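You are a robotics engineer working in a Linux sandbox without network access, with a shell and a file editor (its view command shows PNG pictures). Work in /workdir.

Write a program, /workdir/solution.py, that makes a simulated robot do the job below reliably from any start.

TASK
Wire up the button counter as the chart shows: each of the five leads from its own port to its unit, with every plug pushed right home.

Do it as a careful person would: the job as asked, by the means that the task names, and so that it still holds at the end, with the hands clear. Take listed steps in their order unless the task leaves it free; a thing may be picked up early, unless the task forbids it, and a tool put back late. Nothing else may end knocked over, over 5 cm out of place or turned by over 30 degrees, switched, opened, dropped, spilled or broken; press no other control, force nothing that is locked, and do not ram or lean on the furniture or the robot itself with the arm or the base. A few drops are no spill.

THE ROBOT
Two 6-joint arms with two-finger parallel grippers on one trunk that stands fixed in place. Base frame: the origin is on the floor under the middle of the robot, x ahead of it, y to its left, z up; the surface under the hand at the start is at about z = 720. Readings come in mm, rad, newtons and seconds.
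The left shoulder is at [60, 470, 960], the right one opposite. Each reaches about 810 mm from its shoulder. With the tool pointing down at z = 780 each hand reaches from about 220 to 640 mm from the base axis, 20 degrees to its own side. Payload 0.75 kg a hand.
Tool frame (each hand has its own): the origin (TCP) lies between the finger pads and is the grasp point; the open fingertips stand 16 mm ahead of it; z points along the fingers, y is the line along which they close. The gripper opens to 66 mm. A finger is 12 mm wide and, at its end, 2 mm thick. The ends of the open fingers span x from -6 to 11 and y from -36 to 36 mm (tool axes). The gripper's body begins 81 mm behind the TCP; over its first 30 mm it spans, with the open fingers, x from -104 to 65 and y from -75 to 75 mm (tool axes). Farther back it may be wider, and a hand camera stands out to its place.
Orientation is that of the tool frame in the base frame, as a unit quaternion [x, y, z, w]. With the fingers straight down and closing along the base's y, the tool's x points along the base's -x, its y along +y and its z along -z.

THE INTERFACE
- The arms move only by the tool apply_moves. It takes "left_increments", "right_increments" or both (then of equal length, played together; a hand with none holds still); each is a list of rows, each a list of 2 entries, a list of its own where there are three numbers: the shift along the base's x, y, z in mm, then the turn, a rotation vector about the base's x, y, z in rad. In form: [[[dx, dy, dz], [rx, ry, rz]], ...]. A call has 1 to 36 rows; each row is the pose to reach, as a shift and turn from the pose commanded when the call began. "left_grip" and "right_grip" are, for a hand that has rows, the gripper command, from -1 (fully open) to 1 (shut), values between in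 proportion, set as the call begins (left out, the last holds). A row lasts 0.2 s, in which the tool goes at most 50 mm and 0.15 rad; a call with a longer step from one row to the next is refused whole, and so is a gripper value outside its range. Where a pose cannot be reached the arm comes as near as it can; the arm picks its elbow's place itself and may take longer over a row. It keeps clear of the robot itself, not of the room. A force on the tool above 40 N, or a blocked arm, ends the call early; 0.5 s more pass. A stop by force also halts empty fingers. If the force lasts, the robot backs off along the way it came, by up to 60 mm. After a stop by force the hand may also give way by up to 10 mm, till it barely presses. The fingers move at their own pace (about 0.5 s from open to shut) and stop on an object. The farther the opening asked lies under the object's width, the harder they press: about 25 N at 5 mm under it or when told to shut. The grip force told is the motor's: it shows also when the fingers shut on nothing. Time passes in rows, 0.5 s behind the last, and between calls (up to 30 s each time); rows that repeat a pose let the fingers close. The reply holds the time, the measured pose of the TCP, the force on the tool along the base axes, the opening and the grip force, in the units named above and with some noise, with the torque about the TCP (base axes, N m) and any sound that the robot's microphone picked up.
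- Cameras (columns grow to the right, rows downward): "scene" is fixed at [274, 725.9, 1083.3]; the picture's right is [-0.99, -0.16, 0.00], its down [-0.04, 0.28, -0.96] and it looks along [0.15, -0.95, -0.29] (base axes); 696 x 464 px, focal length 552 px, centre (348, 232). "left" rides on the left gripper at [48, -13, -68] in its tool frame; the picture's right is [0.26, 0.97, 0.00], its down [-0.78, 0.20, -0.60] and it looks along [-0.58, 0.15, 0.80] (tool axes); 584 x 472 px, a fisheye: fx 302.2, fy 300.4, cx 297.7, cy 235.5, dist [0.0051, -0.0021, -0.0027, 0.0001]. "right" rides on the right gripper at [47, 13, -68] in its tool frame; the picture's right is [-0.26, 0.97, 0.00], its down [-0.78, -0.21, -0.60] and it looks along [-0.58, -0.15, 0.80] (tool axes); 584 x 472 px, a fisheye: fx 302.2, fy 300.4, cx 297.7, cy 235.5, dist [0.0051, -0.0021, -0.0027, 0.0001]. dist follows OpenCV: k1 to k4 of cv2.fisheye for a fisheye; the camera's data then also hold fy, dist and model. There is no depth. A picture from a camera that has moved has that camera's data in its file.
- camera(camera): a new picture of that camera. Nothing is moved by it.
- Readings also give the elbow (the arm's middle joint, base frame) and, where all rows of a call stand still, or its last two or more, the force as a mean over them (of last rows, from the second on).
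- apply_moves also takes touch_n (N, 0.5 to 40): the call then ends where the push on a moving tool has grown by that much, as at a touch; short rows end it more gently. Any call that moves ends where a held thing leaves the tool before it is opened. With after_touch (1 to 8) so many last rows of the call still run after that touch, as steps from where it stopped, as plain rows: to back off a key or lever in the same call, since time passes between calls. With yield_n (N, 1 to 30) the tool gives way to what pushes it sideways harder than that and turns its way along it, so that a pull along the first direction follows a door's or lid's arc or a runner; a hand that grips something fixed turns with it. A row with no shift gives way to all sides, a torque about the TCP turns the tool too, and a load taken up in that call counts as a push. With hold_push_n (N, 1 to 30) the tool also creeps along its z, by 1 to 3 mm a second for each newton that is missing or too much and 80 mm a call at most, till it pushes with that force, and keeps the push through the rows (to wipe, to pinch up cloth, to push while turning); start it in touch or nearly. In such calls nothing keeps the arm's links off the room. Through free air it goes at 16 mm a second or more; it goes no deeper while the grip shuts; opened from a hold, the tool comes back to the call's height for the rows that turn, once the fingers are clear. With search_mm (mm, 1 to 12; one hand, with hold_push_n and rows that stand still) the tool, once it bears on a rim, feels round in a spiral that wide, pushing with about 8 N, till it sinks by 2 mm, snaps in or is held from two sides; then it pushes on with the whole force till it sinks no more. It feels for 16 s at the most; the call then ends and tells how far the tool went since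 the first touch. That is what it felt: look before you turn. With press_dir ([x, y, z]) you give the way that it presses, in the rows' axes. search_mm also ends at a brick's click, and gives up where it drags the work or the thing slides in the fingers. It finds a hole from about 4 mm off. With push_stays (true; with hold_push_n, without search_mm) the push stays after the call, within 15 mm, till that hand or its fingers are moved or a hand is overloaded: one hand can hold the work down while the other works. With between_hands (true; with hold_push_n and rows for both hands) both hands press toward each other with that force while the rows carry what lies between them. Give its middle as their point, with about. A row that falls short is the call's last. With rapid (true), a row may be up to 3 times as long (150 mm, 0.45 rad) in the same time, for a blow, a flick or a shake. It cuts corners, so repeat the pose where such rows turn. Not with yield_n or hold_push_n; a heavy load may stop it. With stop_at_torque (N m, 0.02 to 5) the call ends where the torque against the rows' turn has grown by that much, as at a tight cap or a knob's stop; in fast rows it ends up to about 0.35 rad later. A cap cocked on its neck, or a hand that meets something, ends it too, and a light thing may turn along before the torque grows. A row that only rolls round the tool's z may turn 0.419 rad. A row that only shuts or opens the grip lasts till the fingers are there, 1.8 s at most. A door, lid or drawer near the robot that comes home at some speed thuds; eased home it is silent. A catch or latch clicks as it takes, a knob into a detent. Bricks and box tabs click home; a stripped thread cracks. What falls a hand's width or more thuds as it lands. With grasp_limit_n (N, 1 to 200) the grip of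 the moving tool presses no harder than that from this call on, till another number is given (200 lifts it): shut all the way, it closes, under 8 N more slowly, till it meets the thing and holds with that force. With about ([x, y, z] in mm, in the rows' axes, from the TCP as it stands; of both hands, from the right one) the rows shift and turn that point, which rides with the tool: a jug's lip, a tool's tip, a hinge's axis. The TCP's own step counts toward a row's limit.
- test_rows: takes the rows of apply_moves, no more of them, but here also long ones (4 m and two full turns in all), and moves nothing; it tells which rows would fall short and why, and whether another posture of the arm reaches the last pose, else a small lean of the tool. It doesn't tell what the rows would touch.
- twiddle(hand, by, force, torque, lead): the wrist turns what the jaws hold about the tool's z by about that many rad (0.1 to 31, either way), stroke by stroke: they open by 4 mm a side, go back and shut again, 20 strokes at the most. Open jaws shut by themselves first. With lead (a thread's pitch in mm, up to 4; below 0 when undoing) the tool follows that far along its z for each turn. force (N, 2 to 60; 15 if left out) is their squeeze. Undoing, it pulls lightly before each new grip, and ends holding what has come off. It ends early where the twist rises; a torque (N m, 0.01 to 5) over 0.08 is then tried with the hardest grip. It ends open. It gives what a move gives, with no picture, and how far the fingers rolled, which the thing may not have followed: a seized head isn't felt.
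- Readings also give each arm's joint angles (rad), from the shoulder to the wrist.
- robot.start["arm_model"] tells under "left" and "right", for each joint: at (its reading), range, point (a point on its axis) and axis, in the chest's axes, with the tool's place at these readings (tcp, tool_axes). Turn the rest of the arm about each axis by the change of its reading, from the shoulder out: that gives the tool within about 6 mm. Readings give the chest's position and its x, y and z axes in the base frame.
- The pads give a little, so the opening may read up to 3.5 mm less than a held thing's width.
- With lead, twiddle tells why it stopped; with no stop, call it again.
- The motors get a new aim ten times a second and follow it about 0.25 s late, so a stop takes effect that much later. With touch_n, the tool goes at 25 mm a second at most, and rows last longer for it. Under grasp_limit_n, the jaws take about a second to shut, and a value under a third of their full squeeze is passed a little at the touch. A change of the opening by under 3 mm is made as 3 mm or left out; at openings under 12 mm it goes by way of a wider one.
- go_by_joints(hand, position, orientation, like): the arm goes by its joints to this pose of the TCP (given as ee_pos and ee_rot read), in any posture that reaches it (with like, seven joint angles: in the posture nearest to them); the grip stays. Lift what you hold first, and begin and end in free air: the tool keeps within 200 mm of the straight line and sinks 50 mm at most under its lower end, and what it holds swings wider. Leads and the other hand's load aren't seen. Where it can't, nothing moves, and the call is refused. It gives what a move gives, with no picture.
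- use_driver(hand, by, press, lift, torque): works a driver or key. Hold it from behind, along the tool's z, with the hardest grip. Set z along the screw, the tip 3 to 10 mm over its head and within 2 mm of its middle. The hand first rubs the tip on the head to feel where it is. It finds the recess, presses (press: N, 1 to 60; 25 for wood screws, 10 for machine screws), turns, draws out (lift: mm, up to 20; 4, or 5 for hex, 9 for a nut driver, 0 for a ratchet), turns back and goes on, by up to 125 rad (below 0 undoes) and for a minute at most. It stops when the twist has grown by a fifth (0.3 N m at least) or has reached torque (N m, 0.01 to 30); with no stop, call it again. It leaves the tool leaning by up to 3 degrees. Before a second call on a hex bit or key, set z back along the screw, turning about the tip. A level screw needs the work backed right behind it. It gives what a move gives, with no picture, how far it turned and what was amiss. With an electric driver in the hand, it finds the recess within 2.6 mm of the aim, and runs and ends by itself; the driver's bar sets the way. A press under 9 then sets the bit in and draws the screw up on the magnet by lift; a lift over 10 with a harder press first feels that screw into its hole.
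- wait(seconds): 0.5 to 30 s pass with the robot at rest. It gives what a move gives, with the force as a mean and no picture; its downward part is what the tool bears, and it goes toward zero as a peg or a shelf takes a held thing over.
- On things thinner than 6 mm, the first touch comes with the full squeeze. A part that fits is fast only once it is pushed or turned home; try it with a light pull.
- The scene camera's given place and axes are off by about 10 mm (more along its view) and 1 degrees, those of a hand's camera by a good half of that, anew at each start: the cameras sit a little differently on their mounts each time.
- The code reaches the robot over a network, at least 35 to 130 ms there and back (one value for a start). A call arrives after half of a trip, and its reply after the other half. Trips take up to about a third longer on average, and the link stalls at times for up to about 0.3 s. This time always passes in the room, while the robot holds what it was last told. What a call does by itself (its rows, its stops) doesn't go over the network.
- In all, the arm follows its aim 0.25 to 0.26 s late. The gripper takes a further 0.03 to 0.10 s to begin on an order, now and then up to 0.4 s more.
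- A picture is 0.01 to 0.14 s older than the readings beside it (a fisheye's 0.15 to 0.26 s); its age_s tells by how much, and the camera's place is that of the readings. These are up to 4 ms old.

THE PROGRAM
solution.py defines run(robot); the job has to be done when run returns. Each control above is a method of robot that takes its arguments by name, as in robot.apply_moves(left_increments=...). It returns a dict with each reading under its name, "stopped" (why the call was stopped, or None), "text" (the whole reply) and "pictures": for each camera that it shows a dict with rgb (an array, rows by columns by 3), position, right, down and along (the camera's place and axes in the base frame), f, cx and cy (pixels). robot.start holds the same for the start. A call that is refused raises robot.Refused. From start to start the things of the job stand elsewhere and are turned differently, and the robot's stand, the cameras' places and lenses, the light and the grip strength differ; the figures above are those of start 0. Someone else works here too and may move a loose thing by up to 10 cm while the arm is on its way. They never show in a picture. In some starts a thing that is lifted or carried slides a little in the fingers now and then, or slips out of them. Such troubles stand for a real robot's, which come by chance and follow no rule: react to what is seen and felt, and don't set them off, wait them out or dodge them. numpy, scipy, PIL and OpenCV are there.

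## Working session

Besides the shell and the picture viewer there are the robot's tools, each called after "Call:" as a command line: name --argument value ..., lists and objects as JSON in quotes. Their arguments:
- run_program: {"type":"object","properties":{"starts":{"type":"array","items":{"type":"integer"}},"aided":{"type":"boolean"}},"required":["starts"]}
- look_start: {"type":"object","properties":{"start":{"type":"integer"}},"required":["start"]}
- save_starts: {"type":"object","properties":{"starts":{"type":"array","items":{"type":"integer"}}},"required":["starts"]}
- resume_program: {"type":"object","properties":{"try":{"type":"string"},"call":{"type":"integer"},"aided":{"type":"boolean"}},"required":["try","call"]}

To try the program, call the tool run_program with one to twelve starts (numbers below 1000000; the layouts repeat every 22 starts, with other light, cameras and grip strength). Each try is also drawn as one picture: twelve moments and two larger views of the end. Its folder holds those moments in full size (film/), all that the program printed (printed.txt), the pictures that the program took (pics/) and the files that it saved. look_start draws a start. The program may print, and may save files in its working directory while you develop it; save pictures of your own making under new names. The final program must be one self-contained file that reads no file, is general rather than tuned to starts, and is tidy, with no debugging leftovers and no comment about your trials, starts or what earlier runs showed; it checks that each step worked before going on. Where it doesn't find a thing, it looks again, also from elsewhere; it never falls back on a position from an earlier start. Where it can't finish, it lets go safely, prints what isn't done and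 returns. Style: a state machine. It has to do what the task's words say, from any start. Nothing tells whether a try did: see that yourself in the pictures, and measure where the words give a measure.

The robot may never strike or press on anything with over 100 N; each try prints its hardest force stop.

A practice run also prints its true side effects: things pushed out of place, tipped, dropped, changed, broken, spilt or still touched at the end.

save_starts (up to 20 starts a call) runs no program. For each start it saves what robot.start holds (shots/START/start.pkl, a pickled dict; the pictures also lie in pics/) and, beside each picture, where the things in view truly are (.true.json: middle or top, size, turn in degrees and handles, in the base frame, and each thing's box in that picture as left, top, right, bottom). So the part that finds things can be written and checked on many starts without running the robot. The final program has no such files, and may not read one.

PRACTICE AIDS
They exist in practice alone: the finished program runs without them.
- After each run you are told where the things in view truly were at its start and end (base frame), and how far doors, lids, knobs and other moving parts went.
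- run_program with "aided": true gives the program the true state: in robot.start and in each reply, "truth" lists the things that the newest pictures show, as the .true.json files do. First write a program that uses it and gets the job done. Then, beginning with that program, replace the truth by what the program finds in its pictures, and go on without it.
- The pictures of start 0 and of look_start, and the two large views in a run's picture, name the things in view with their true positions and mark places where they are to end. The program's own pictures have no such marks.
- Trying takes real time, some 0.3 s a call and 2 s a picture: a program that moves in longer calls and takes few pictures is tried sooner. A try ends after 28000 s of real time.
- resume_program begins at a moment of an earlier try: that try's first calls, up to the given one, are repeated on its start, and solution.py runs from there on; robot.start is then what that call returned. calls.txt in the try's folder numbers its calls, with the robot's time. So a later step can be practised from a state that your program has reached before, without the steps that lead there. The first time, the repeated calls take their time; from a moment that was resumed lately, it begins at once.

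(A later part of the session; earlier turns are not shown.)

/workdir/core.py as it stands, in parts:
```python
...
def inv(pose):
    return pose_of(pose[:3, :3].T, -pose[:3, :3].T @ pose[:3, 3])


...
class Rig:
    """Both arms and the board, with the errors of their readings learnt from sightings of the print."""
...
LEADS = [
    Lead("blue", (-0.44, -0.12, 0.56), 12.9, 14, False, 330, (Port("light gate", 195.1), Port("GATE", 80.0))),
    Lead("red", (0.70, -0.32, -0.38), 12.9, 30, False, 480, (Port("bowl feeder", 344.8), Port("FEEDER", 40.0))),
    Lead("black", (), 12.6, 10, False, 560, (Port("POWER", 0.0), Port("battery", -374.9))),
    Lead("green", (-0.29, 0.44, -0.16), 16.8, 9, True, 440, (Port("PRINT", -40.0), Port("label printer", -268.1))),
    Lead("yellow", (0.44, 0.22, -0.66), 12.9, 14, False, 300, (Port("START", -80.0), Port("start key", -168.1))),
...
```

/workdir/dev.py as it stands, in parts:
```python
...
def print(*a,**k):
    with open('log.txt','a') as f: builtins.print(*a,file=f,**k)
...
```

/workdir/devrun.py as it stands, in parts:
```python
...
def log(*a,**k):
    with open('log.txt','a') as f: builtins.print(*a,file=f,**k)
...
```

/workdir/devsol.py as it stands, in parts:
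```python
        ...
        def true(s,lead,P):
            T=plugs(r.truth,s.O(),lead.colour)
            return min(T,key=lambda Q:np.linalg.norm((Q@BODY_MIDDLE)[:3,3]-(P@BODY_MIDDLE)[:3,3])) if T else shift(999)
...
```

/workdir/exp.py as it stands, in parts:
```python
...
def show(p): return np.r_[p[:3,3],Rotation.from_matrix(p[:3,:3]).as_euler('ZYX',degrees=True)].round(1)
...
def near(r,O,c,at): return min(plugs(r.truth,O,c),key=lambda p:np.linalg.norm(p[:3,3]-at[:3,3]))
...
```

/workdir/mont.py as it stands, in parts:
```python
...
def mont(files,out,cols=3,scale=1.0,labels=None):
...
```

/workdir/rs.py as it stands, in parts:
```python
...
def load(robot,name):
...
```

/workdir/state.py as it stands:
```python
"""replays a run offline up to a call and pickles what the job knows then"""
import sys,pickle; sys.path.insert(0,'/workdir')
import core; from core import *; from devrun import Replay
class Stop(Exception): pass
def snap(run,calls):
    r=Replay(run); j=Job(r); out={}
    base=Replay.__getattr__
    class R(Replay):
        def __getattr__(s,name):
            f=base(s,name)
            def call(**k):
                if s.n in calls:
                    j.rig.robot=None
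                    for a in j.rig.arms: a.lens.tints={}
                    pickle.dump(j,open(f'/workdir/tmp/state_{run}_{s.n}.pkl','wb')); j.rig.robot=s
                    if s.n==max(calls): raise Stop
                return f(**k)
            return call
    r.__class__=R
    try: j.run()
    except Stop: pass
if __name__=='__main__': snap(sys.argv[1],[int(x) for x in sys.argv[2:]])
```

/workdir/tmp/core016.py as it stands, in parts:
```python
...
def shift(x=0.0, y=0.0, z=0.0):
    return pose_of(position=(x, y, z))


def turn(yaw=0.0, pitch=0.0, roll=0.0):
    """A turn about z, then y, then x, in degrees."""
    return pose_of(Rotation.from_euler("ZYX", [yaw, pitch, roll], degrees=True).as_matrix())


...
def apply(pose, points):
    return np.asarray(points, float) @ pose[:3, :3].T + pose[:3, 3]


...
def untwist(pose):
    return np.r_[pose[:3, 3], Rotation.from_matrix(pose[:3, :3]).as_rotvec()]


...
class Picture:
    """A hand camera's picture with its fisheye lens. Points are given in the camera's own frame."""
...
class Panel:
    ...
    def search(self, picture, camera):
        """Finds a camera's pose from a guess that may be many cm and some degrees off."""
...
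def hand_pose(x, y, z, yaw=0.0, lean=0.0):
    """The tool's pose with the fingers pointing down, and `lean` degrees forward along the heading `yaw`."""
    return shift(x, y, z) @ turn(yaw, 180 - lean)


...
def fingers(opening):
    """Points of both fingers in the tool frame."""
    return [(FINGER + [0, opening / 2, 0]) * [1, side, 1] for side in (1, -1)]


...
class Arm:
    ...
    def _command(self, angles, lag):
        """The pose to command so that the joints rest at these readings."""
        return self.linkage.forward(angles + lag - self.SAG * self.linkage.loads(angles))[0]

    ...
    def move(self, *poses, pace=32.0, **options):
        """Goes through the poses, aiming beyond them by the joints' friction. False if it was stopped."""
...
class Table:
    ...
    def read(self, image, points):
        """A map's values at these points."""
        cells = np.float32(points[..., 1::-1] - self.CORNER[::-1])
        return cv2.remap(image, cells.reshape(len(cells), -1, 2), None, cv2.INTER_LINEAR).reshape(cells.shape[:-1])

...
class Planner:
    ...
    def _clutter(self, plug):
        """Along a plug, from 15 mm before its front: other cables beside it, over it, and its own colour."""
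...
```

```bash
cd /workdir; d=$(ls -d runs/* | tail -1); echo $d; cat $d/log.txt | cut -c1-2500
```

```text
runs/021_start17
('right', -120, 18, 200) {'stopped': None, 'text': 'right hand would fall short: row 2, 3, 4, 5, 6, 7, 8, 9, 10, 11, 12, 13, 14, 15, 16, 17, 18, 19, 20, 21, 22, 23, 24, 25, 26, 27, 28, 29, 30, 31, 32 (row 2: joint 2 at its end (1 is at the shoulder); short by 157.0 mm and 0.733 rad; no clear posture reaches the last pose from here)', 'right hand would fall short': 'row 2, 3, 4, 5, 6, 7, 8, 9, 10, 11, 12, 13, 14, 15, 16, 17, 18, 19, 20, 21, 22, 23, 24, 25, 26, 27, 28, 29, 30, 31, 32 (row 2: joint 2 at its end (1 is at the shoulder); short by 157.0 mm and 0.733 rad; no clear posture reaches the last pose from here)', 'truth': [{'name': 'blue lead', 'centre': [380.0, 24.0, 722.0], 'corners': [[380.0, -136.0, 726.0], [380.0, 184.0, 726.0], [380.0, 184.0, 726.0], [380.0, -136.0, 726.0]], 'top_z': 726.0}, {'name': 'blue plug', 'centre': [380.0, 210.0, 726.0], 'size': [13.0, 12.0, 56.0], 'yaw': 0.0, 'tilt': 90, 'foot_top_z': [720.0, 732.0]}, {'name': 'blue plug', 'centre': [380.0, -162.0, 726.0], 'size': [13.0, 12.0, 56.0], 'yaw': 180.0, 'tilt': 90, 'foot_top_z': [720.0, 732.0]}, {'name': 'red lead', 'centre': [305.0, -79.0, 722.0], 'corners': [[317.0, 161.0, 726.0], [317.0, 161.0, 726.0], [293.0, -319.0, 726.0], [293.0, -319.0, 726.0]], 'top_z': 726.0}, {'name': 'red plug', 'centre': [319.0, 195.0, 726.0], 'size': [13.0, 12.0, 72.0], 'yaw': -3.0, 'tilt': 90, 'foot_top_z': [720.0, 732.0]}, {'name': 'red plug', 'centre': [291.0, -353.0, 726.0], 'size': [13.0, 12.0, 72.0], 'yaw': 177.0, 'tilt': 90, 'foot_top_z': [720.0, 732.0]}, {'name': 'black lead', 'centre': [239.0, -76.0, 722.0], 'corners': [[254.0, -356.0, 726.0], [224.0, 204.0, 726.0], [224.0, 204.0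, 726.0], [254.0, -356.0, 726.0]], 'top_z': 726.0}, {'name': 'black plug', 'centre': [223.0, 227.0, 726.0], 'size': [13.0, 12.0, 52.0], 'yaw': 3.0, 'tilt': 90, 'foot_top_z': [720.0, 732.0]}, {'name': 'black plug', 'centre': [255.0, -379.0, 726.0], 'size': [13.0, 12.0, 52.0], 'yaw': -177.0, 'tilt': 90, 'foot_top_z': [720.0, 732.0]}, {'name': 'green lead', 'centre': [369.0, -238.0, 722.0], 'corners': [[372.0, -458.0, 726.0], [366.0, -18.0, 726.0], [366.0, -18.0, 726.0], [372.0, -458.0, 726.0]], 'top_z': 726.0}, {'name': 'green plug', 'centre': [366.0, 6.0, 726.0], 'size': [17.0, 12.0, 51.0], 'yaw': 1.0, 'tilt': 90, 'foot_top_z': [720.0, 732.0]}, {'name': 'green plug', 'centre': [372.0, -481.0, 726.0], 'size': [17.0, 12.0, 51.0], 'yaw': -179.0, 'tilt': 90, 'foot_top_z': [720.0, 732.0]}, {'name': 'yellow lead', 'centre
('right', -90, 18, 240) {'stopped': None, 'text': 'right hand would fall short: row 2, 3, 4, 5, 6, 7, 8, 9, 10, 11, 12, 13, 14, 15, 16, 17, 18, 19, 20, 21, 22, 23, 24, 25, 26, 27, 28, 29, 30, 31, 32 (row 2: joint 2 at its end (1 is at the shoulder); short by 136.0 mm and 0.524 rad; no clear posture reaches the last pose from here; it does with the tool turned by [0.0, 0.244, -0.087] rad about the base axes)', 'right hand would fall short': 'row 2, 3, 4, 5, 6, 7, 8, 9, 10, 11, 12, 13, 14, 15, 16, 17, 18, 19, 20, 21, 22, 23, 24, 25, 26, 27, 28, 29, 30, 31, 32 (row 2: joint 2 at its end (1 is at the shoulder); short by 136.0 mm and 0.524 rad; no clear posture reaches the last pose from here; it does with the tool turned by [0.0, 0.244, -0.087] rad about the base axes)', 'truth': [{'name': 'blue lead', 'centre': [380.0, 24.0, 722.0], 'corners': [[380.0, -136.0, 726.0], [380.0, 184.0, 726.0], [380.0, 184.0, 726.0], [380.0, -136.0, 726.0]], 'top_z': 726.0}, {'name':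 'blue plug', 'centre': [380.0, 210.0, 726.0], 'size': [13.0, 12.0, 56.0], 'yaw': 0.0, 'tilt': 90, 'foot_top_z': [720.0, 732.0]}, {'name': 'blue plug', 'centre': [380.0, -162.0, 726.0], 'size': [13.0, 12.0, 56.0], 'yaw': 180.0, 'tilt': 90, 'foot_top_z': [720.0, 732.0]}, {'name': 'red lead', 'centre': [305.0, -79.0, 722.0], 'corners': [[317.0, 161.0, 726.0], [317.0, 161.0, 726.0], [293.0, -319.0, 726.0], [293.0, -319.0, 726.0]], 'top_z': 726.0}, {'name': 'red plug', 'centre': [319.0, 195.0, 726.0], 'size': [13.0, 12.0, 72.0], 'yaw': -3.0, 'tilt': 90, 'foot_top_z': [720.0, 732.0]}, {'name': 'red plug', 'centre': [291.0, -353.0, 726.0], 'size': [13.0, 12.0, 72.0], 'yaw': 177.0, 'tilt': 90, 'foot_top_z': [720.0, 732.0]}, {'name': 'black lead', 'centre': [239.0, -76.0, 722.0], 'corners': [[254.0, -356.0, 726.0], [224.0, 204.0, 726.0], [224.0, 204.0, 726.0], [254.0, -356.0, 726.0]], 'top_z': 726.0}, {'name': 'black plug', 'centre': [223.0, 227.0, 726.0], 'size': [13.0, 12.0, 52.0], 'yaw': 3.0, 'tilt': 90, 'foot_top_z': [720.0, 732.0]}, {'name': 'black plug', 'centre': [255.0, -379.0, 726.0], 'size': [13.0, 12.0, 52.0], 'yaw': -177.0, 'tilt': 90, 'foot_top_z': [720.0, 732.0]}, {'name': 'green lead', 'centre': [369.0, -238.0, 722.0], 'corners': [[372.0, -458.0, 726.0], [366.0, -18.0, 726.0], [366.0, -18.0, 726.0], [372.0, -458.0, 726.0]], 'top_z': 726.0}, {'name': 'green plug', 'centre': [366.0, 6.0, 726.0], 'size': [17.0, 12.0, 51.0], 'yaw': 1.0, 'tilt': 90, 'foot_top_z': [720.0, 732.0]}, {'name': 'green plu
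```

```bash
cd /workdir && cat > tmp/rmap.py <<'E'
import pickle,re,sys
out=pickle.load(open(sys.argv[1],'rb'))
for side,yaw,lean,x,T,rep in out:
    t=rep['text']; m=re.search(r'row ([\d, ]+) \(row \d+: ([^;]*);',t)
    rows=[int(v) for v in m.group(1).split(',')] if m else []
    if lean==18 or len(sys.argv)>2: print(yaw,lean,x,''.join('x' if i+2 in rows else '.' for i in range(len(T))),m.group(2)[:40] if m else '')
E
python3 tmp/rmap.py runs/021_start17/reach.pkl
```

```text
-120 18 200 xxxxxxxxxxxxxxxxxxxxxxxxxxxxxxx joint 2 at its end (1 is at the shoulder
-120 18 220 xxxxxxxxxxxxxxxxxxxxxxxxxxxxxxx joint 2 at its end (1 is at the shoulder
-120 18 240 xxxxxxxxxxxxxx................. joint 2 at its end (1 is at the shoulder
-120 18 260 xxxxxxxxxxxxx.................. joint 2 at its end (1 is at the shoulder
-120 18 280 xxxxxxxxxxxx................... joint 2 at its end (1 is at the shoulder
-120 18 300 xxxxxxxxxxx.................... joint 2 at its end (1 is at the shoulder
-120 18 320 xxxxxxxxxx..................... joint 2 at its end (1 is at the shoulder
-120 18 340 xxxxxxxxx...................... joint 2 at its end (1 is at the shoulder
-90 18 200 xxxxxxxxxxxxxxxxxxxxxxxxxxxxxxx joint 2 at its end (1 is at the shoulder
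-90 18 220 xxxxxxxxxxxxxxxxxxxxxxxxxxxxxxx joint 2 at its end (1 is at the shoulder
-90 18 240 xxxxxxxxxxxxxxxxxxxxxxxxxxxxxxx joint 2 at its end (1 is at the shoulder
-90 18 260 xxxxx.......................... joint 2 at its end (1 is at the shoulder
-90 18 280 xxxxxx......................... joint 2 at its end (1 is at the shoulder
-90 18 300 xxxxxx......................... joint 2 at its end (1 is at the shoulder
-90 18 320 xxxxxx......................... joint 2 at its end (1 is at the shoulder
-90 18 340 xxxxxxx........................ joint 2 at its end (1 is at the shoulder
-60 18 200 xxxxxxxxxxxxxxxxxxxxxxxxxxxxxxx joint 2 at its end (1 is at the shoulder
-60 18 220 xxxxxxxxxxxxxxxxxxxxxxxxxxxxxxx joint 2 at its end (1 is at the shoulder
-60 18 240 xxxxxxxxxxxxxxxxxxxxxxxxxxxxxxx joint 2 at its end (1 is at the shoulder
-60 18 260 xxxxxxxxxxxxxxxxxxxxxxxxxxxxxxx joint 2 at its end (1 is at the shoulder
-60 18 280 xxxxx.......................... joint 2 at its end (1 is at the shoulder
-60 18 300 xxxxx.......................... joint 2 at its end (1 is at the shoulder
-60 18 320 xxxxx.......................... joint 2 at its end (1 is at the shoulder
-60 18 340 xxxxxx......................... joint 2 at its end (1 is at the shoulder
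0 18 200 xxxxxxxxxxxxxxxxxxxxxxxxxxxxxxx the arm would meet the robot's body
0 18 220 xxxxxxxxxxxxxxxxxxxxxxxxxxxxxxx the arm would meet the robot's body
0 18 240 xxxxxxxxxxxxxxxxxxxxxxxxxxxxxxx joint 2 at its end (1 is at the shoulder
0 18 260 xxxxxxxxxxxxxxxxxxxxxxxxxxxxxxx joint 2 at its end (1 is at the shoulder
0 18 280 xx.......................xxxxxx joint 2 at its end (1 is at the shoulder
0 18 300 xxx.......................xxxxx joint 2 at its end (1 is at the shoulder
0 18 320 xxx.......................xxxxx joint 2 at its end (1 is at the shoulder
0 18 340 xxx.......................xxxxx joint 2 at its end (1 is at the shoulder
60 18 200 xxxxxxxxxxxxxxxxxxxxxxxxxxxxxxx the arm would meet the robot's body
60 18 220 xxxxxxxxxxxxxxxxxxxxxxxxxxxxxxx the arm would meet the robot's body
60 18 240 xxxxxxxxxxxxxxxxxxxxxxxxxxxxxxx the arm would meet the robot's body
60 18 260 xxxxxxxxxxxxxxxxxxxxxxxxxxxxxxx the arm would meet the robot's body
60 18 280 x.............................. joint 2 at its end (1 is at the shoulder
60 18 300 x.............................. joint 2 at its end (1 is at the shoulder
60 18 320 x.............................. joint 2 at its end (1 is at the shoulder
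60 18 340 xx............................. joint 2 at its end (1 is at the shoulder
90 18 200 xxxxxxxxxxxxxxxxxxxxxxxxxxxxxxx the arm would meet the robot's body
90 18 220 xxxxxxxxxxxxxxxxxxxxxxxxxxxxxxx the arm would meet the robot's body
90 18 240 xxxxxxxxxxxxxxxxxxxxxxxxxxxxxxx the arm would meet the robot's body
90 18 260 ............................... 
90 18 280 x.............................. joint 2 at its end (1 is at the shoulder
90 18 300 x.............................. joint 2 at its end (1 is at the shoulder
90 18 320 x.............................. joint 2 at its end (1 is at the shoulder
90 18 340 xx............................. joint 2 at its end (1 is at the shoulder
120 18 200 xxxxxxxxxxxxxxxxxxxxxxxxxxxxxxx the arm would meet the robot's body
120 18 220 xxxxxxxxxxxxxxxxxxxxxxxxxxxxxxx the arm would meet the robot's body
120 18 240 x.....................xxxxxxxxx joint 2 at its end (1 is at the shoulder
120 18 260 x.............................. joint 2 at its end (1 is at the shoulder
120 18 280 xx............................. joint 2 at its end (1 is at the shoulder
120 18 300 xx............................. joint 2 at its end (1 is at the shoulder
120 18 320 xx............................. joint 2 at its end (1 is at the shoulder
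120 18 340 xxx............................ joint 2 at its end (1 is at the shoulder
```

```bash
cd /workdir && python3 - <<'E'
import pickle,json,numpy as np
for s in range(22):
    d=pickle.load(open(f'shots/{s}/start.pkl','rb'))
    import glob
    T={}
    for f in glob.glob(f'shots/{s}/**/*.true.json',recursive=True):
        j=json.load(open(f)); j=j if isinstance(j,list) else j.get('things',j)
        for t in j:
            if 'plug' in t['name']: T[(t['name'][:3],tuple(int(v) for v in t['centre'][:2]))]=t['yaw']
    print(s,d['chest position'],' '.join('%s%d,%d'%(k[0],*k[1]) for k in sorted(T,key=lambda k:k[1][0])[:4]), '...',max(k[1][0] for k in T))
E
```

```text
0 [-0.0, -0.0, 959.8] bla293,79 red318,-327 bla343,-526 blu369,107 ... 513
1 [-0.1, -0.2, 959.9] bla306,-404 gre370,31 gre383,-455 bla411,195 ... 507
2 [-0.0, 0.1, 960.2] bla283,47 bla364,-555 red386,280 gre426,-368 ... 518
3 [-0.1, -0.1, 960.0] bla292,55 red323,271 bla323,-551 red367,-276 ... 499
4 [-0.2, -0.2, 960.3] bla289,107 red391,244 gre411,85 bla413,-488 ... 517
5 [-0.0, -0.1, 960.0] red283,249 red320,-297 bla344,273 bla366,-334 ... 440
6 [0.2, 0.0, 960.0] bla322,-442 gre347,-535 bla378,163 gre386,-50 ... 489
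7 [-0.0, 0.2, 960.1] bla398,73 red408,-295 red416,251 gre423,-422 ... 516
8 [0.1, 0.1, 959.9] bla296,-425 red300,283 bla317,168 red325,-259 ... 504
9 [-0.1, 0.2, 960.0] red285,-309 red295,239 bla317,-415 bla367,191 ... 465
10 [-0.0, -0.0, 960.2] red235,302 bla274,120 red276,-242 gre291,-323 ... 442
11 [0.0, 0.0, 959.9] bla297,230 bla329,-377 red344,-291 gre369,121 ... 504
12 [0.1, -0.0, 960.1] bla329,-408 red332,188 bla384,197 red404,-340 ... 512
13 [0.0, -0.1, 960.0] red281,234 red339,-311 bla368,-577 bla404,29 ... 501
14 [0.0, 0.1, 960.0] gre243,31 gre291,-438 red324,237 bla361,116 ... 464
15 [-0.1, -0.1, 959.9] bla332,-508 bla383,98 red409,-311 gre415,-52 ... 490
16 [-0.0, 0.1, 960.0] bla298,135 bla315,-473 red326,241 gre416,-472 ... 504
17 [-0.1, 0.1, 960.0] bla223,227 bla255,-379 red291,-353 red319,195 ... 462
18 [0.2, 0.3, 959.9] red302,261 red356,-285 bla362,90 bla367,-518 ... 509
19 [0.0, -0.1, 959.9] red272,-356 bla274,121 red348,181 bla358,-479 ... 459
20 [-0.0, -0.1, 959.8] bla305,149 bla340,-457 red398,272 red405,-274 ... 510
21 [-0.0, 0.2, 960.0] red291,248 bla322,-494 red328,-299 gre379,179 ... 467
```

View /workdir/runs/021_start17/film.png

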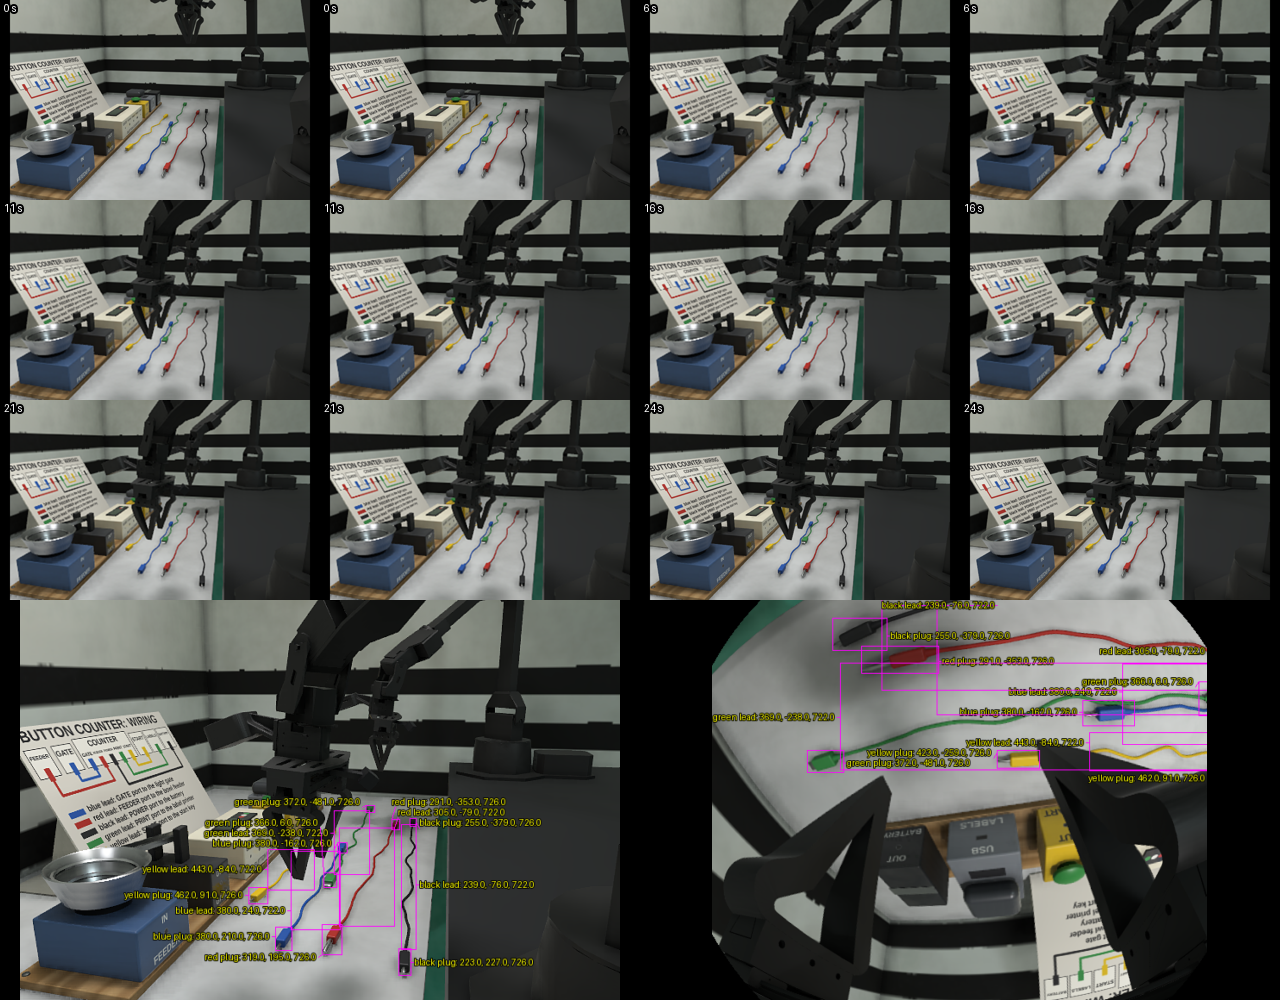

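```bash
cd /workdir && cat > solution.py <<'E'
import sys; sys.path.insert(0,'/workdir')
from exp import *
def run(robot):
    r=robot; rig=Rig(r); out=[]; rng=np.random.default_rng(0)
    try:
        for a in rig.arms:
            a.move(hand_pose(-200,70+a.sign*400,120,0,5))
        for a in rig.arms:
            first=a._command(a.angles,a.lag)
            for i in range(110):
                yaw=rng.choice([-90,90,rng.uniform(-120,120)]); lean=rng.uniform(0,34); roll=rng.choice([0,rng.uniform(-30,30)])
                y=a.sign*rng.uniform(100,450); z=rng.choice([745,rng.uniform(740,960)])
                T=[shift(x,y,z)@turn(yaw,0,roll)@turn(0,180-lean) for x in np.arange(340,169,-5)]
                mid=hand_pose(340,y,850,yaw/2,10)
                rows=[[(p[:3,3]-first[:3,3]).tolist(),untwist(p@inv(first))[3:].tolist()] for p in [mid]+T]
                rep=r.test_rows(**{a.side+'_increments':rows})
                out.append((a.side,(yaw,lean,roll,y,z),T,rep['text']))
    except Exception: log(traceback.format_exc())
    pickle.dump(out,open('reach.pkl','wb'))
E
```

```text
(no output)
```

Call:
run_program --starts '[17]' --aided true

```text
start 17: the program ran to its end; ended at 31 s after 222 calls; force stops 0; side effects: none; picture: runs/022_start17/film.png
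truly, at the start (base frame, mm): blue lead middle [380.0, 24.0, 722.0]; blue plug middle [380.0, 210.0, 726.0], turned 0.0 degrees; blue plug middle [380.0, -162.0, 726.0], turned 180.0 degrees; red lead middle [305.0, -79.0, 722.0]; red plug middle [319.0, 195.0, 726.0], turned -3.0 degrees; red plug middle [291.0, -353.0, 726.0], turned 177.0 degrees; black lead middle [239.0, -76.0, 722.0]; black plug middle [223.0, 227.0, 726.0], turned 3.0 degrees; black plug middle [255.0, -379.0, 726.0], turned -177.0 degrees; green lead middle [369.0, -238.0, 722.0]; green plug middle [366.0, 6.0, 726.0], turned 1.0 degrees; green plug middle [372.0, -481.0, 726.0], turned -179.0 degrees; yellow lead middle [443.0, -84.0, 722.0]; yellow plug middle [462.0, 91.0, 726.0], turned -6.0 degrees; yellow plug middle [423.0, -259.0, 726.0], turned 174.0 degrees
truly, at the end (base frame, mm): blue lead middle [380.0, 24.0, 722.0]; blue plug middle [380.0, 210.0, 726.0], turned 0.0 degrees; blue plug middle [380.0, -162.0, 726.0], turned 180.0 degrees; red lead middle [305.0, -79.0, 722.0]; red plug middle [319.0, 195.0, 726.0], turned -3.0 degrees; red plug middle [291.0, -353.0, 726.0], turned 177.0 degrees; black lead middle [239.0, -76.0, 722.0]; black plug middle [223.0, 227.0, 726.0], turned 3.0 degrees; black plug middle [255.0, -379.0, 726.0], turned -177.0 degrees; green lead middle [369.0, -238.0, 722.0]; green plug middle [366.0, 6.0, 726.0], turned 1.0 degrees; green plug middle [372.0, -481.0, 726.0], turned -179.0 degrees; yellow lead middle [443.0, -84.0, 722.0]; yellow plug middle [462.0, 91.0, 726.0], turned -6.0 degrees; yellow plug middle [423.0, -259.0, 726.0], turned 174.0 degrees; new sieve middle [337.0, 440.0, 733.0], turned -90.0 degrees
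```

```bash
cd /workdir && d=$(ls -d runs/* | tail -1); echo $d; cat > tmp/rfit.py <<'E'
import sys; sys.path.insert(0,'/workdir')
import pickle,re; from core import *
out=pickle.load(open(sys.argv[1],'rb')); R=[]
for side,p,T,t in out:
    m=re.search(r'\(row (\d+): ([^;]*); short by ([\d.]+)',t)
    if m and 'body' in m.group(2) and int(m.group(1))>2:
        P=shift(min(5,float(m.group(3))))@T[int(m.group(1))-2]; R.append((side,p,P))
print(len(R),len(out))
S=np.vstack([PALM]+fingers(66))
for side,p,P in sorted(R,key=lambda r:r[1][4])[::2]:
    q=apply(P,S); k=np.argmin(q[:,0])
    print(side[0],np.round(p).astype(int),'x %.0f'%P[0,3],'nearest',q[k,[0,2]].round(),S[k].round())
pickle.dump(R,open('tmp/body.pkl','wb'))
E
python3 tmp/rfit.py $d/reach.pkl
```

```text
runs/022_start17
148 220
l [-90  26   0 395 741] x 253 nearest [175. 797.] [ 22. -78. -72.]
r [ -90   18    0 -411  745] x 250 nearest [172. 820.] [-22. -78. -72.]
r [ -90   14  -18 -303  745] x 225 nearest [171. 831.] [ 22. -78. -72.]
r [ -90   26    0 -285  745] x 250 nearest [172. 819.] [-22. -78. -72.]
r [  94   28    0 -381  745] x 250 nearest [173. 819.] [-22.  78. -72.]
r [  90    2   -9 -251  745] x 265 nearest [172. 832.] [ -22.   78. -100.]
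r [  21   28    4 -201  745] x 270 nearest [162. 806.] [  65.   35. -100.]
r [  90   34    0 -164  745] x 253 nearest [175. 817.] [-22.  78. -72.]
r [  90    2    0 -322  745] x 253 nearest [175. 818.] [-22.  78. -72.]
r [  99   28    0 -214  745] x 249 nearest [174. 819.] [-22.  78. -72.]
r [  72   27    0 -227  745] x 265 nearest [171. 824.] [  22.   78. -100.]
r [  90   14    5 -427  745] x 245 nearest [173. 816.] [ 22.  78. -72.]
r [  90   23    0 -215  745] x 253 nearest [175. 820.] [-22.  78. -72.]
r [  90   24  -22 -209  745] x 284 nearest [174. 809.] [ -22.   78. -100.]
r [ -90   28    0 -388  745] x 250 nearest [172. 819.] [-22. -78. -72.]
r [ -90   21   -9 -285  745] x 240 nearest [172. 815.] [ 22. -78. -72.]
r [ -90    7  -25 -293  745] x 215 nearest [171. 806.] [ 32. -66. -40.]
r [  90   12    8 -337  745] x 240 nearest [172. 821.] [ 22.  78. -72.]
r [  90   33    6 -280  745] x 245 nearest [173. 802.] [ 22.  78. -72.]
r [ -58    7    0 -279  745] x 254 nearest [170. 842.] [  22.  -78. -100.]
r [ -90    8    0 -424  745] x 250 nearest [172. 819.] [-22. -78. -72.]
r [  90   16   15 -348  745] x 230 nearest [172. 827.] [ 22.  78. -72.]
r [ -90   25   10 -148  745] x 265 nearest [171. 829.] [ -22.  -78. -100.]
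r [ -90    1  -19 -356  745] x 220 nearest [169. 838.] [ 22. -78. -72.]
r [  90   16   27 -123  745] x 215 nearest [170. 802.] [ 32.  66. -40.]
r [   2    8    0 -398  745] x 253 nearest [174. 835.] [  65.   35. -100.]
l [  4  27   0 356 745] x 270 nearest [165. 805.] [  65.   35. -100.]
l [-90  34   0 385 745] x 254 nearest [176. 817.] [-22. -78. -72.]
l [-116   13  -10  404  745] x 233 nearest [173. 832.] [-22. -78. -72.]
l [-90   6   0 105 745] x 254 nearest [176. 819.] [-22. -78. -72.]
l [ 90  11  21 321 745] x 220 nearest [171. 800.] [ 32.  66. -40.]
l [ 63   1   0 244 745] x 250 nearest [170. 845.] [  22.   78. -100.]
l [ 90  20   0 100 745] x 250 nearest [172. 831.] [  22.   78. -100.]
l [-90   4  11 241 745] x 270 nearest [174. 830.] [ -22.  -78. -100.]
l [ 90   3   0 233 745] x 250 nearest [172. 818.] [-22.  78. -72.]
l [ 15   2  21 237 745] x 233 nearest [164. 802.] [ 65.  35. -50.]
l [-115    8    0  426  745] x 249 nearest [173. 819.] [-22. -78. -72.]
l [-90   1 -22 191 745] x 218 nearest [172. 807.] [ 32. -66. -40.]
l [ 90  25   0 160 745] x 250 nearest [172. 819.] [-22.  78. -72.]
l [ 46  24  24 105 745] x 239 nearest [166. 819.] [  65.   35. -100.]
l [-90  20   2 103 745] x 255 nearest [173. 843.] [ -22.  -78. -100.]
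l [ 86  16   0 208 745] x 255 nearest [174. 835.] [  22.   78. -100.]
l [ 90  24   0 253 745] x 250 nearest [172. 820.] [-22.  78. -72.]
l [ 68   7   0 115 745] x 255 nearest [170. 842.] [  22.   78. -100.]
l [ 90   7  12 374 745] x 235 nearest [173. 829.] [ 22.  78. -72.]
l [ 90   0   1 409 745] x 250 nearest [173. 818.] [ 22.  78. -72.]
l [-90   8 -25 144 745] x 215 nearest [170. 805.] [ 32. -66. -40.]
l [-90  11   0 293 745] x 254 nearest [176. 820.] [-22. -78. -72.]
l [118   4   0 352 745] x 249 nearest [172. 818.] [-22.  78. -72.]
l [-90  22   0 151 745] x 254 nearest [176. 820.] [-22. -78. -72.]
l [-44  18   9 203 752] x 270 nearest [170. 827.] [  22.  -78. -100.]
l [ 85   4   0 196 756] x 254 nearest [174. 855.] [  22.   78. -100.]
l [-90  20   0 149 758] x 254 nearest [176. 833.] [-22. -78. -72.]
l [-36  15   0 228 758] x 255 nearest [163. 839.] [  65.  -35. -100.]
r [ -79   20    0 -366  764] x 259 nearest [172. 851.] [  22.  -78. -100.]
r [  16   30  -20 -152  767] x 278 nearest [161. 805.] [  65.   35. -100.]
r [  90   14    0 -398  771] x 249 nearest [171. 846.] [-22.  78. -72.]
r [ 112   29    0 -435  773] x 230 nearest [164. 846.] [-22.  78. -72.]
l [ 90  19  -8 106 776] x 260 nearest [169. 867.] [ -22.   78. -100.]
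r [  81   24   25 -388  779] x 225 nearest [169. 829.] [ 32.  66. -40.]
r [  90   32    0 -275  780] x 250 nearest [172. 853.] [-22.  78. -72.]
r [  90   10  -16 -343  783] x 270 nearest [166. 859.] [ -22.   78. -100.]
l [-87  29   0 194 787] x 240 nearest [159. 864.] [  22.  -78. -100.]
l [-90  16   4 110 793] x 240 nearest [155. 889.] [ -22.  -78. -100.]
l [-105   19    0  386  794] x 235 nearest [160. 869.] [-22. -78. -72.]
l [-111   28    0  415  795] x 230 nearest [162. 869.] [-22. -78. -72.]
l [-83   9   9 118 799] x 245 nearest [150. 882.] [  22.  -78. -100.]
l [-90   3   8 394 803] x 245 nearest [153. 892.] [ -22.  -78. -100.]
r [  90   12    0 -185  805] x 235 nearest [157. 880.] [-22.  78. -72.]
l [-90   7 -12 308 818] x 220 nearest [158. 902.] [ 22. -78. -72.]
r [  90    4   10 -315  824] x 220 nearest [156. 907.] [ 22.  78. -72.]
r [ -85   31    0 -388  831] x 225 nearest [141. 906.] [  22.  -78. -100.]
l [-90  19   0 163 843] x 218 nearest [140. 919.] [-22. -78. -72.]
l [-90   5 -24 440 887] x 203 nearest [158. 948.] [ 32. -66. -40.]
```

```bash
cd /workdir && cat mont.py pfit.py | head -50; ls runs/016_start17/pics | wc -l; ls runs/016_start17/pics | sed -n '200,206p'
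```

```text
import sys,cv2,numpy as np
def mont(files,out,cols=3,scale=1.0,labels=None):
    ims=[cv2.imread(f) if isinstance(f,str) else f for f in files]
    ims=[cv2.resize(i,None,fx=scale,fy=scale,interpolation=cv2.INTER_CUBIC if scale>1 else cv2.INTER_AREA) for i in ims]
    h=max(i.shape[0] for i in ims);w=max(i.shape[1] for i in ims)
    rows=(len(ims)+cols-1)//cols
    M=np.zeros((rows*h,cols*w,3),np.uint8)
    for k,i in enumerate(ims):
        r,c=divmod(k,cols)
        M[r*h:r*h+i.shape[0],c*w:c*w+i.shape[1]]=i
        l=labels[k] if labels else (files[k][-24:] if isinstance(files[k],str) else str(k))
        cv2.putText(M,l,(c*w+3,r*h+14),0,0.45,(0,0,0),3);cv2.putText(M,l,(c*w+3,r*h+14),0,0.45,(0,255,255),1)
    cv2.imwrite(out,M)
if __name__=='__main__':
    mont(sys.argv[4:],sys.argv[1],int(sys.argv[2]),float(sys.argv[3]))
import sys; sys.path.insert(0,'/workdir')
from exp import *
from mont import mont
from scipy.optimize import least_squares
def load(run):
    """all pictures of a run, with a calibration from all of them"""
    R=Replay(run); L=R.L
    class F: pass
    f=F(); f.start=L[0][2]; rig=Rig(f); A={a.side:a for a in rig.arms}; out=[]
    for n,(name,k,rep) in enumerate(L):
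        if name=='apply_moves':
            for a in rig.arms: a._read(rep)
        if name=='camera' and k['camera'] in A:
            f.camera=lambda camera: rep; p=A[k['camera']].look(); p.n=n; p.width=p.arm.width; p.truth=rep.get('truth'); p.letters=rig.sight(p); out.append(p)
    b=rig.board[:3,3]; O=np.array([496.7+50*round((b[0]-497)/50),50*round(b[1]/50),765.5])
    return rig,out,O
def outline(dims,eye):
    Lb,b,c,r,r1,r2,Lboot=dims[:7]
    half=np.array([Lb/2,b,c])-r; mid=np.array([-Lb/2,0,0]); P=[];N=[];D=[]
    e=eye-mid
    for k in range(3):
        i,j=(k+1)%3,(k+2)%3
        for si in(-1,1):
            for sj in (-1,1):
                if (si*e[i]>half[i])!=(sj*e[j]>half[j]):
                    n=12 if k==0 else 6
                    p=np.zeros((n,3));p[:,k]=np.linspace(-.9,.9,n)*half[k];p[:,i]=si*half[i];p[:,j]=sj*half[j]
                    d=np.eye(3)[k];nn=unit(np.cross(d,p[0]-e));nn*=np.sign(nn@p[0])
                    P.append(p+mid+r*nn);N.append(np.tile(nn,(n,1)));D.append(np.tile(d,(n,1)))
    for s in(-1,1):
        t=np.linspace(.3,.9,5)[:,None];nn=s*unit(np.cross([1,0,0],eye))
        P.append(np.array([-1,0,0])*(Lb+t*Lboot)+nn*(r1+(r2-r1)*t));N.append(np.tile(nn,(5,1)));D.append(np.tile([1,0,0],(5,1)))
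    return [np.vstack(x) for x in(P,N,D)]
HUE={'blue':(-.75,-.2,.95),'red':(1,-.5,-.5),'green':(-.7,.8,-.1),'yellow':(.65,.35,-1)}
def like(p,c):
398
348_right.png
352_right.json
352_right.png
359_right.json
359_right.png
362_right.json
362_right.png
```

```bash
cd /workdir && cat > pv.py <<'E'
"""montage of the hand pictures of a run at the given calls (or the next picture after each)"""
import sys,pickle,cv2; from mont import mont
run=sys.argv[1]; L=pickle.load(open(f'/workdir/runs/{run}/log.pkl','rb')); ims=[];lab=[]
for n in map(int,sys.argv[4:]):
    while L[n][0]!='camera': n+=1
    ims.append(L[n][2]['pictures'][L[n][1]['camera']]['rgb'][:350,40:550,::-1].copy()); lab.append('%d %s'%(n,L[n][1]['camera']))
mont(ims,'/workdir/tmp/pv.png',int(sys.argv[2]),float(sys.argv[3]),lab)
E
python3 pv.py 016_start17 3 0.95 574 616 619 636 654 679 682 724 790
```

```text
(no output)
```

View /workdir/tmp/pv.png

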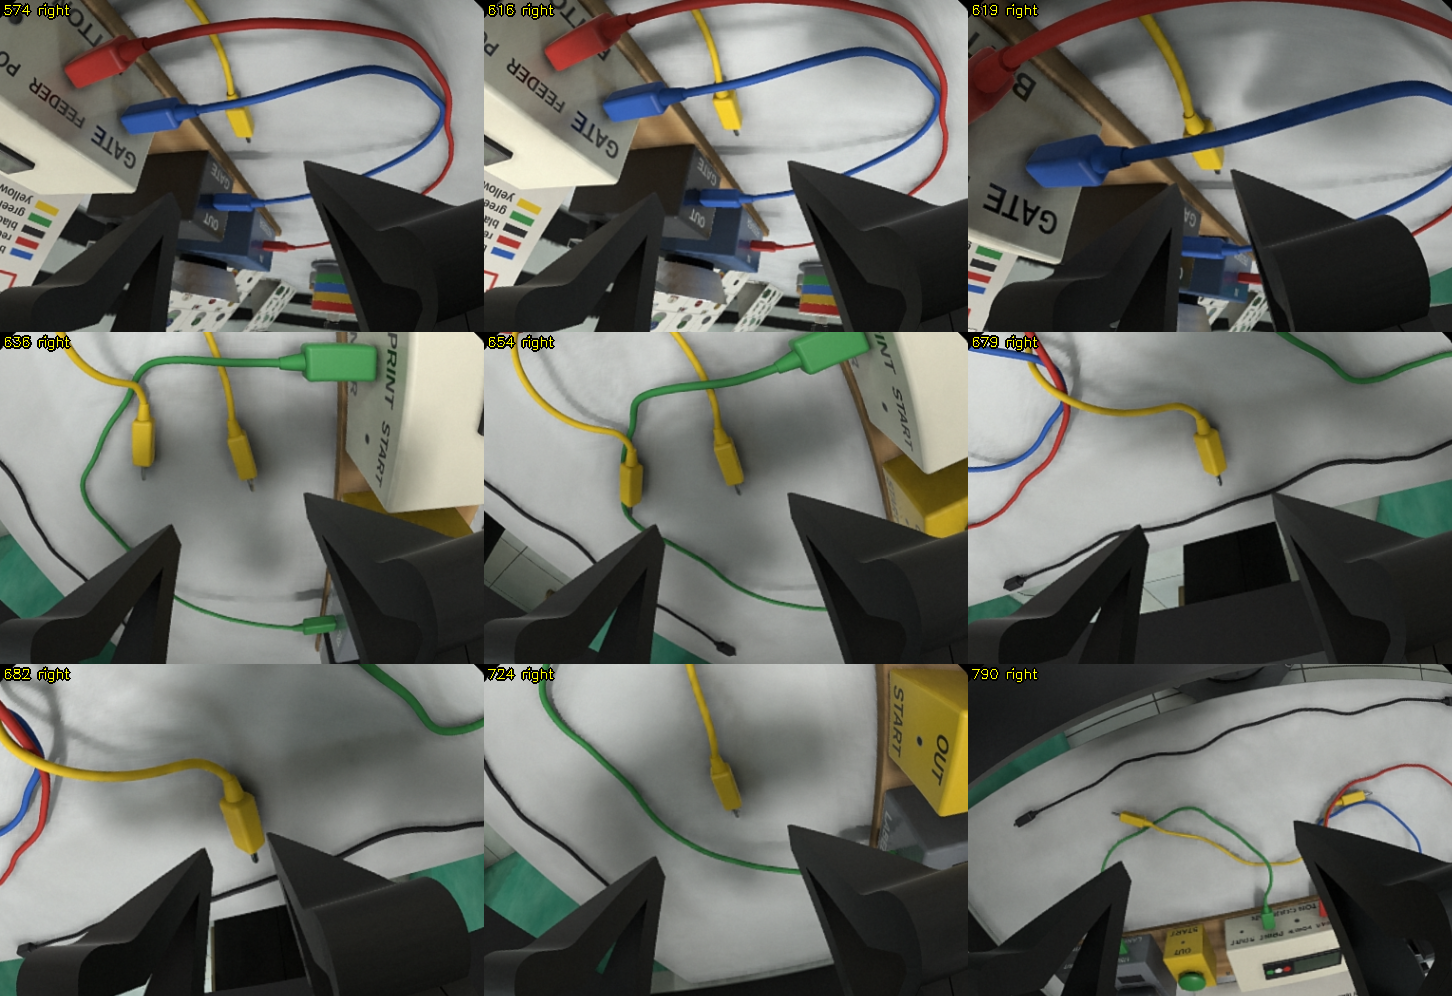

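```bash
cd /workdir && python3 state.py 016_start17 636 654 701 769 813 832 && python3 - <<'E'
import sys; sys.path.insert(0,'/workdir')
from exp import *
import pickle
from mont import mont
ims=[]
for n in (636,654,701,769,813,832):
    j=pickle.load(open(f'tmp/state_016_start17_{n}.pkl','rb')); p=j.plan.plug
    b,o,own=j.planner._clutter(p)
    x, y = np.meshgrid(np.arange(15, -70, -1.0), np.arange(-18, 19.0), indexing="ij"); pts=apply(p.pose, np.dstack([x, y, 0 * x]))
    print(n,show(p.pose),p.flat,'beside %.2f over %.2f'%(b[21:41].mean(),o[21:41].mean()),[(l.colour,round(float(j.table.read(j.table.maps[l],pts)[21:41].max()),2)) for l in LEADS],len([1 for old,g in j.planner.setbacks if old.lead is p.lead and old.near(p.middle,20)]))
    C=np.array([[255,80,0],[0,0,255],[255,255,255],[0,200,0],[0,220,255]]); im=sum(j.table.maps[l][...,None]*c for l,c in zip(LEADS,C)).clip(0,255).astype(np.uint8)
    ims.append(im[::-1,::-1].copy())
mont(ims,'tmp/pv.png',2,0.7)
E
```

```text
636 [ -63.6 -120.5  -41.   -83.7    2.1   -5.4] True beside 1.00 over 1.00 [('blue', 0.0), ('red', 0.0), ('black', 0.92), ('green', 0.0), ('yellow', 1.0)] 0
654 [ -97.8 -106.5  -40.9 -105.1    1.5   -2.7] True beside 1.00 over 1.00 [('blue', 0.0), ('red', 0.0), ('black', 0.92), ('green', 0.0), ('yellow', 1.0)] 0
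701 [ -91.4 -136.4  -40.2  -99.9    0.8   -3.4] True beside 1.00 over 1.00 [('blue', 0.0), ('red', 0.0), ('black', 0.98), ('green', 0.0), ('yellow', 1.0)] 0
769 [-106.9 -216.2  -40.4  -90.1    0.3   -2.9] True beside 1.00 over 1.00 [('blue', 0.0), ('red', 0.0), ('black', 0.96), ('green', 0.0), ('yellow', 1.0)] 0
813 [-198.9 -190.1  -41.3 -121.5    3.1   -1.9] True beside 1.00 over 1.00 [('blue', 0.0), ('red', 0.0), ('black', 0.99), ('green', 0.0), ('yellow', 1.0)] 0
832 [-127.6 -176.2  -41.5 -113.6    4.    -3.4] True beside 1.00 over 1.00 [('blue', 0.0), ('red', 0.0), ('black', 1.0), ('green', 0.0), ('yellow', 1.0)] 0
```

View /workdir/tmp/pv.png

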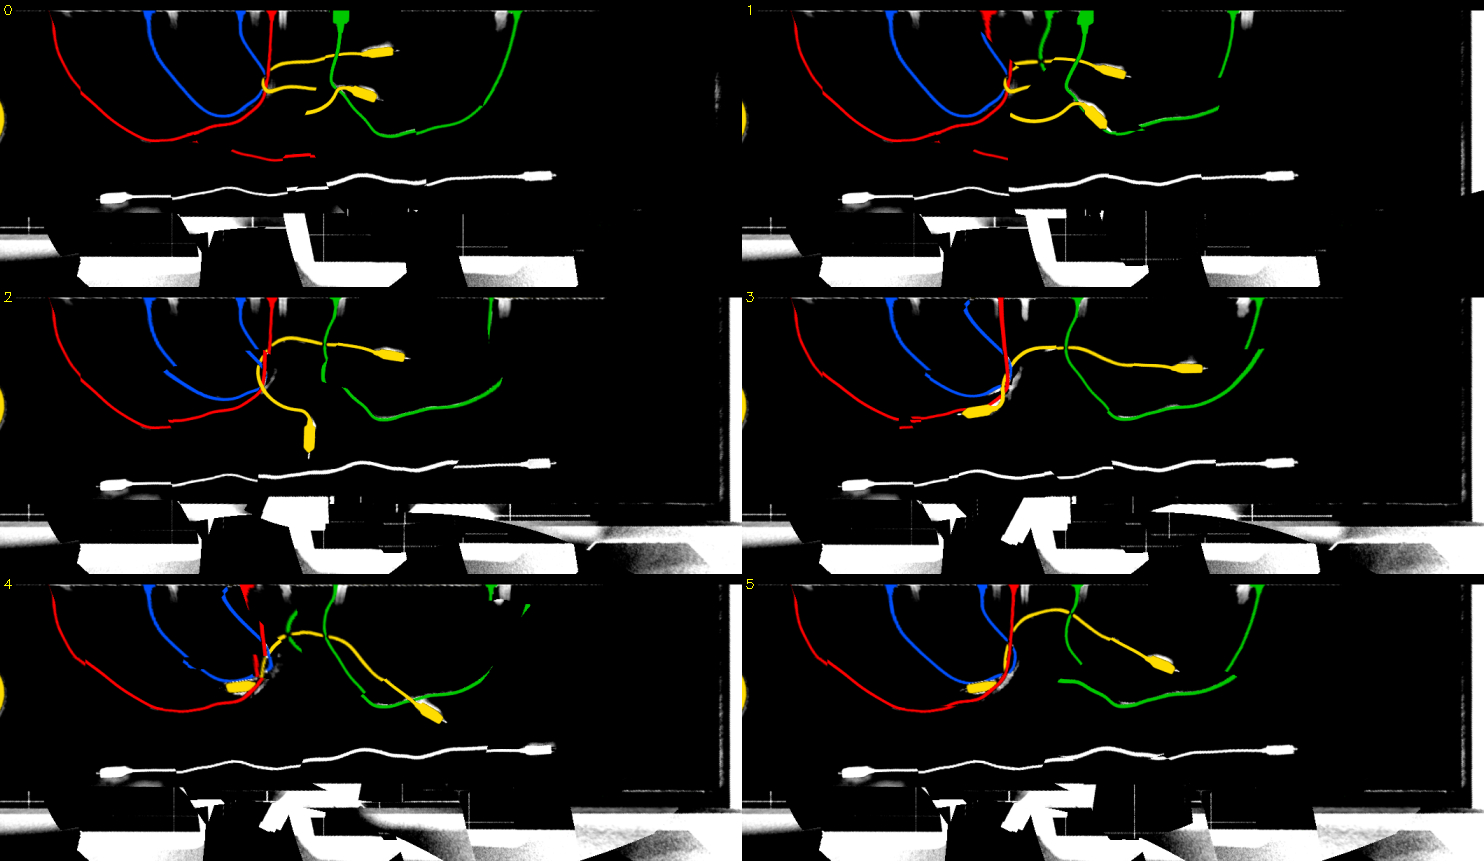

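```bash
cd /workdir && cat > tmp/dark.py <<'E'
import sys; sys.path.insert(0,'/workdir')
from exp import *
from mont import mont
ims=[]
for run,ns in (('016_start17',(636,701,595,307)),('012_start9',None),('011_start14',None),('013_start3',None),('009_start0',None)):
    L=pickle.load(open(f'/workdir/runs/{run}/log.pkl','rb'))
    cams=[n for n,l in enumerate(L) if l[0]=='camera' and l[1]['camera']!='scene']
    if ns is None: ns=[n for n in cams if L[n][2]['pictures'][L[n][1]['camera']]['position'][2]<860][1:8:4]
    for n in ns:
        while L[n][0]!='camera': n+=1
        p=Picture(L[n][2]['pictures'][L[n][1]['camera']])
        pixels = p.rgb[::4, ::4].reshape(-1, 3)
        greyish = pixels[np.ptp(pixels, axis=1) < 0.3 * pixels.max(1)]
        bright = greyish[greyish.sum(1) > np.percentile(greyish.sum(1), 70)]
        light = p.rgb / np.median(bright, axis=0)
        around = cv2.blur(cv2.dilate(light.min(2), np.ones((41, 41))), (21, 21))
        r=light.max(2)/np.clip(around,0.4,1.1)
        im=p.rgb[...,::-1].astype(np.uint8).copy(); g=np.ptp(light,axis=2)<0.12
        im2=im.copy(); im2[(r<0.5)&g]=(255,255,0); im2[(r<0.4)&g]=(255,0,255); im2[(r<0.3)&g]=(0,128,255); im2[(r<0.22)&g]=0
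        ims+=[im2[20:260,120:480]]
mont(ims,'/workdir/tmp/pv.png',4,1.0)
E
python3 tmp/dark.py
```

```text
(no output)
```

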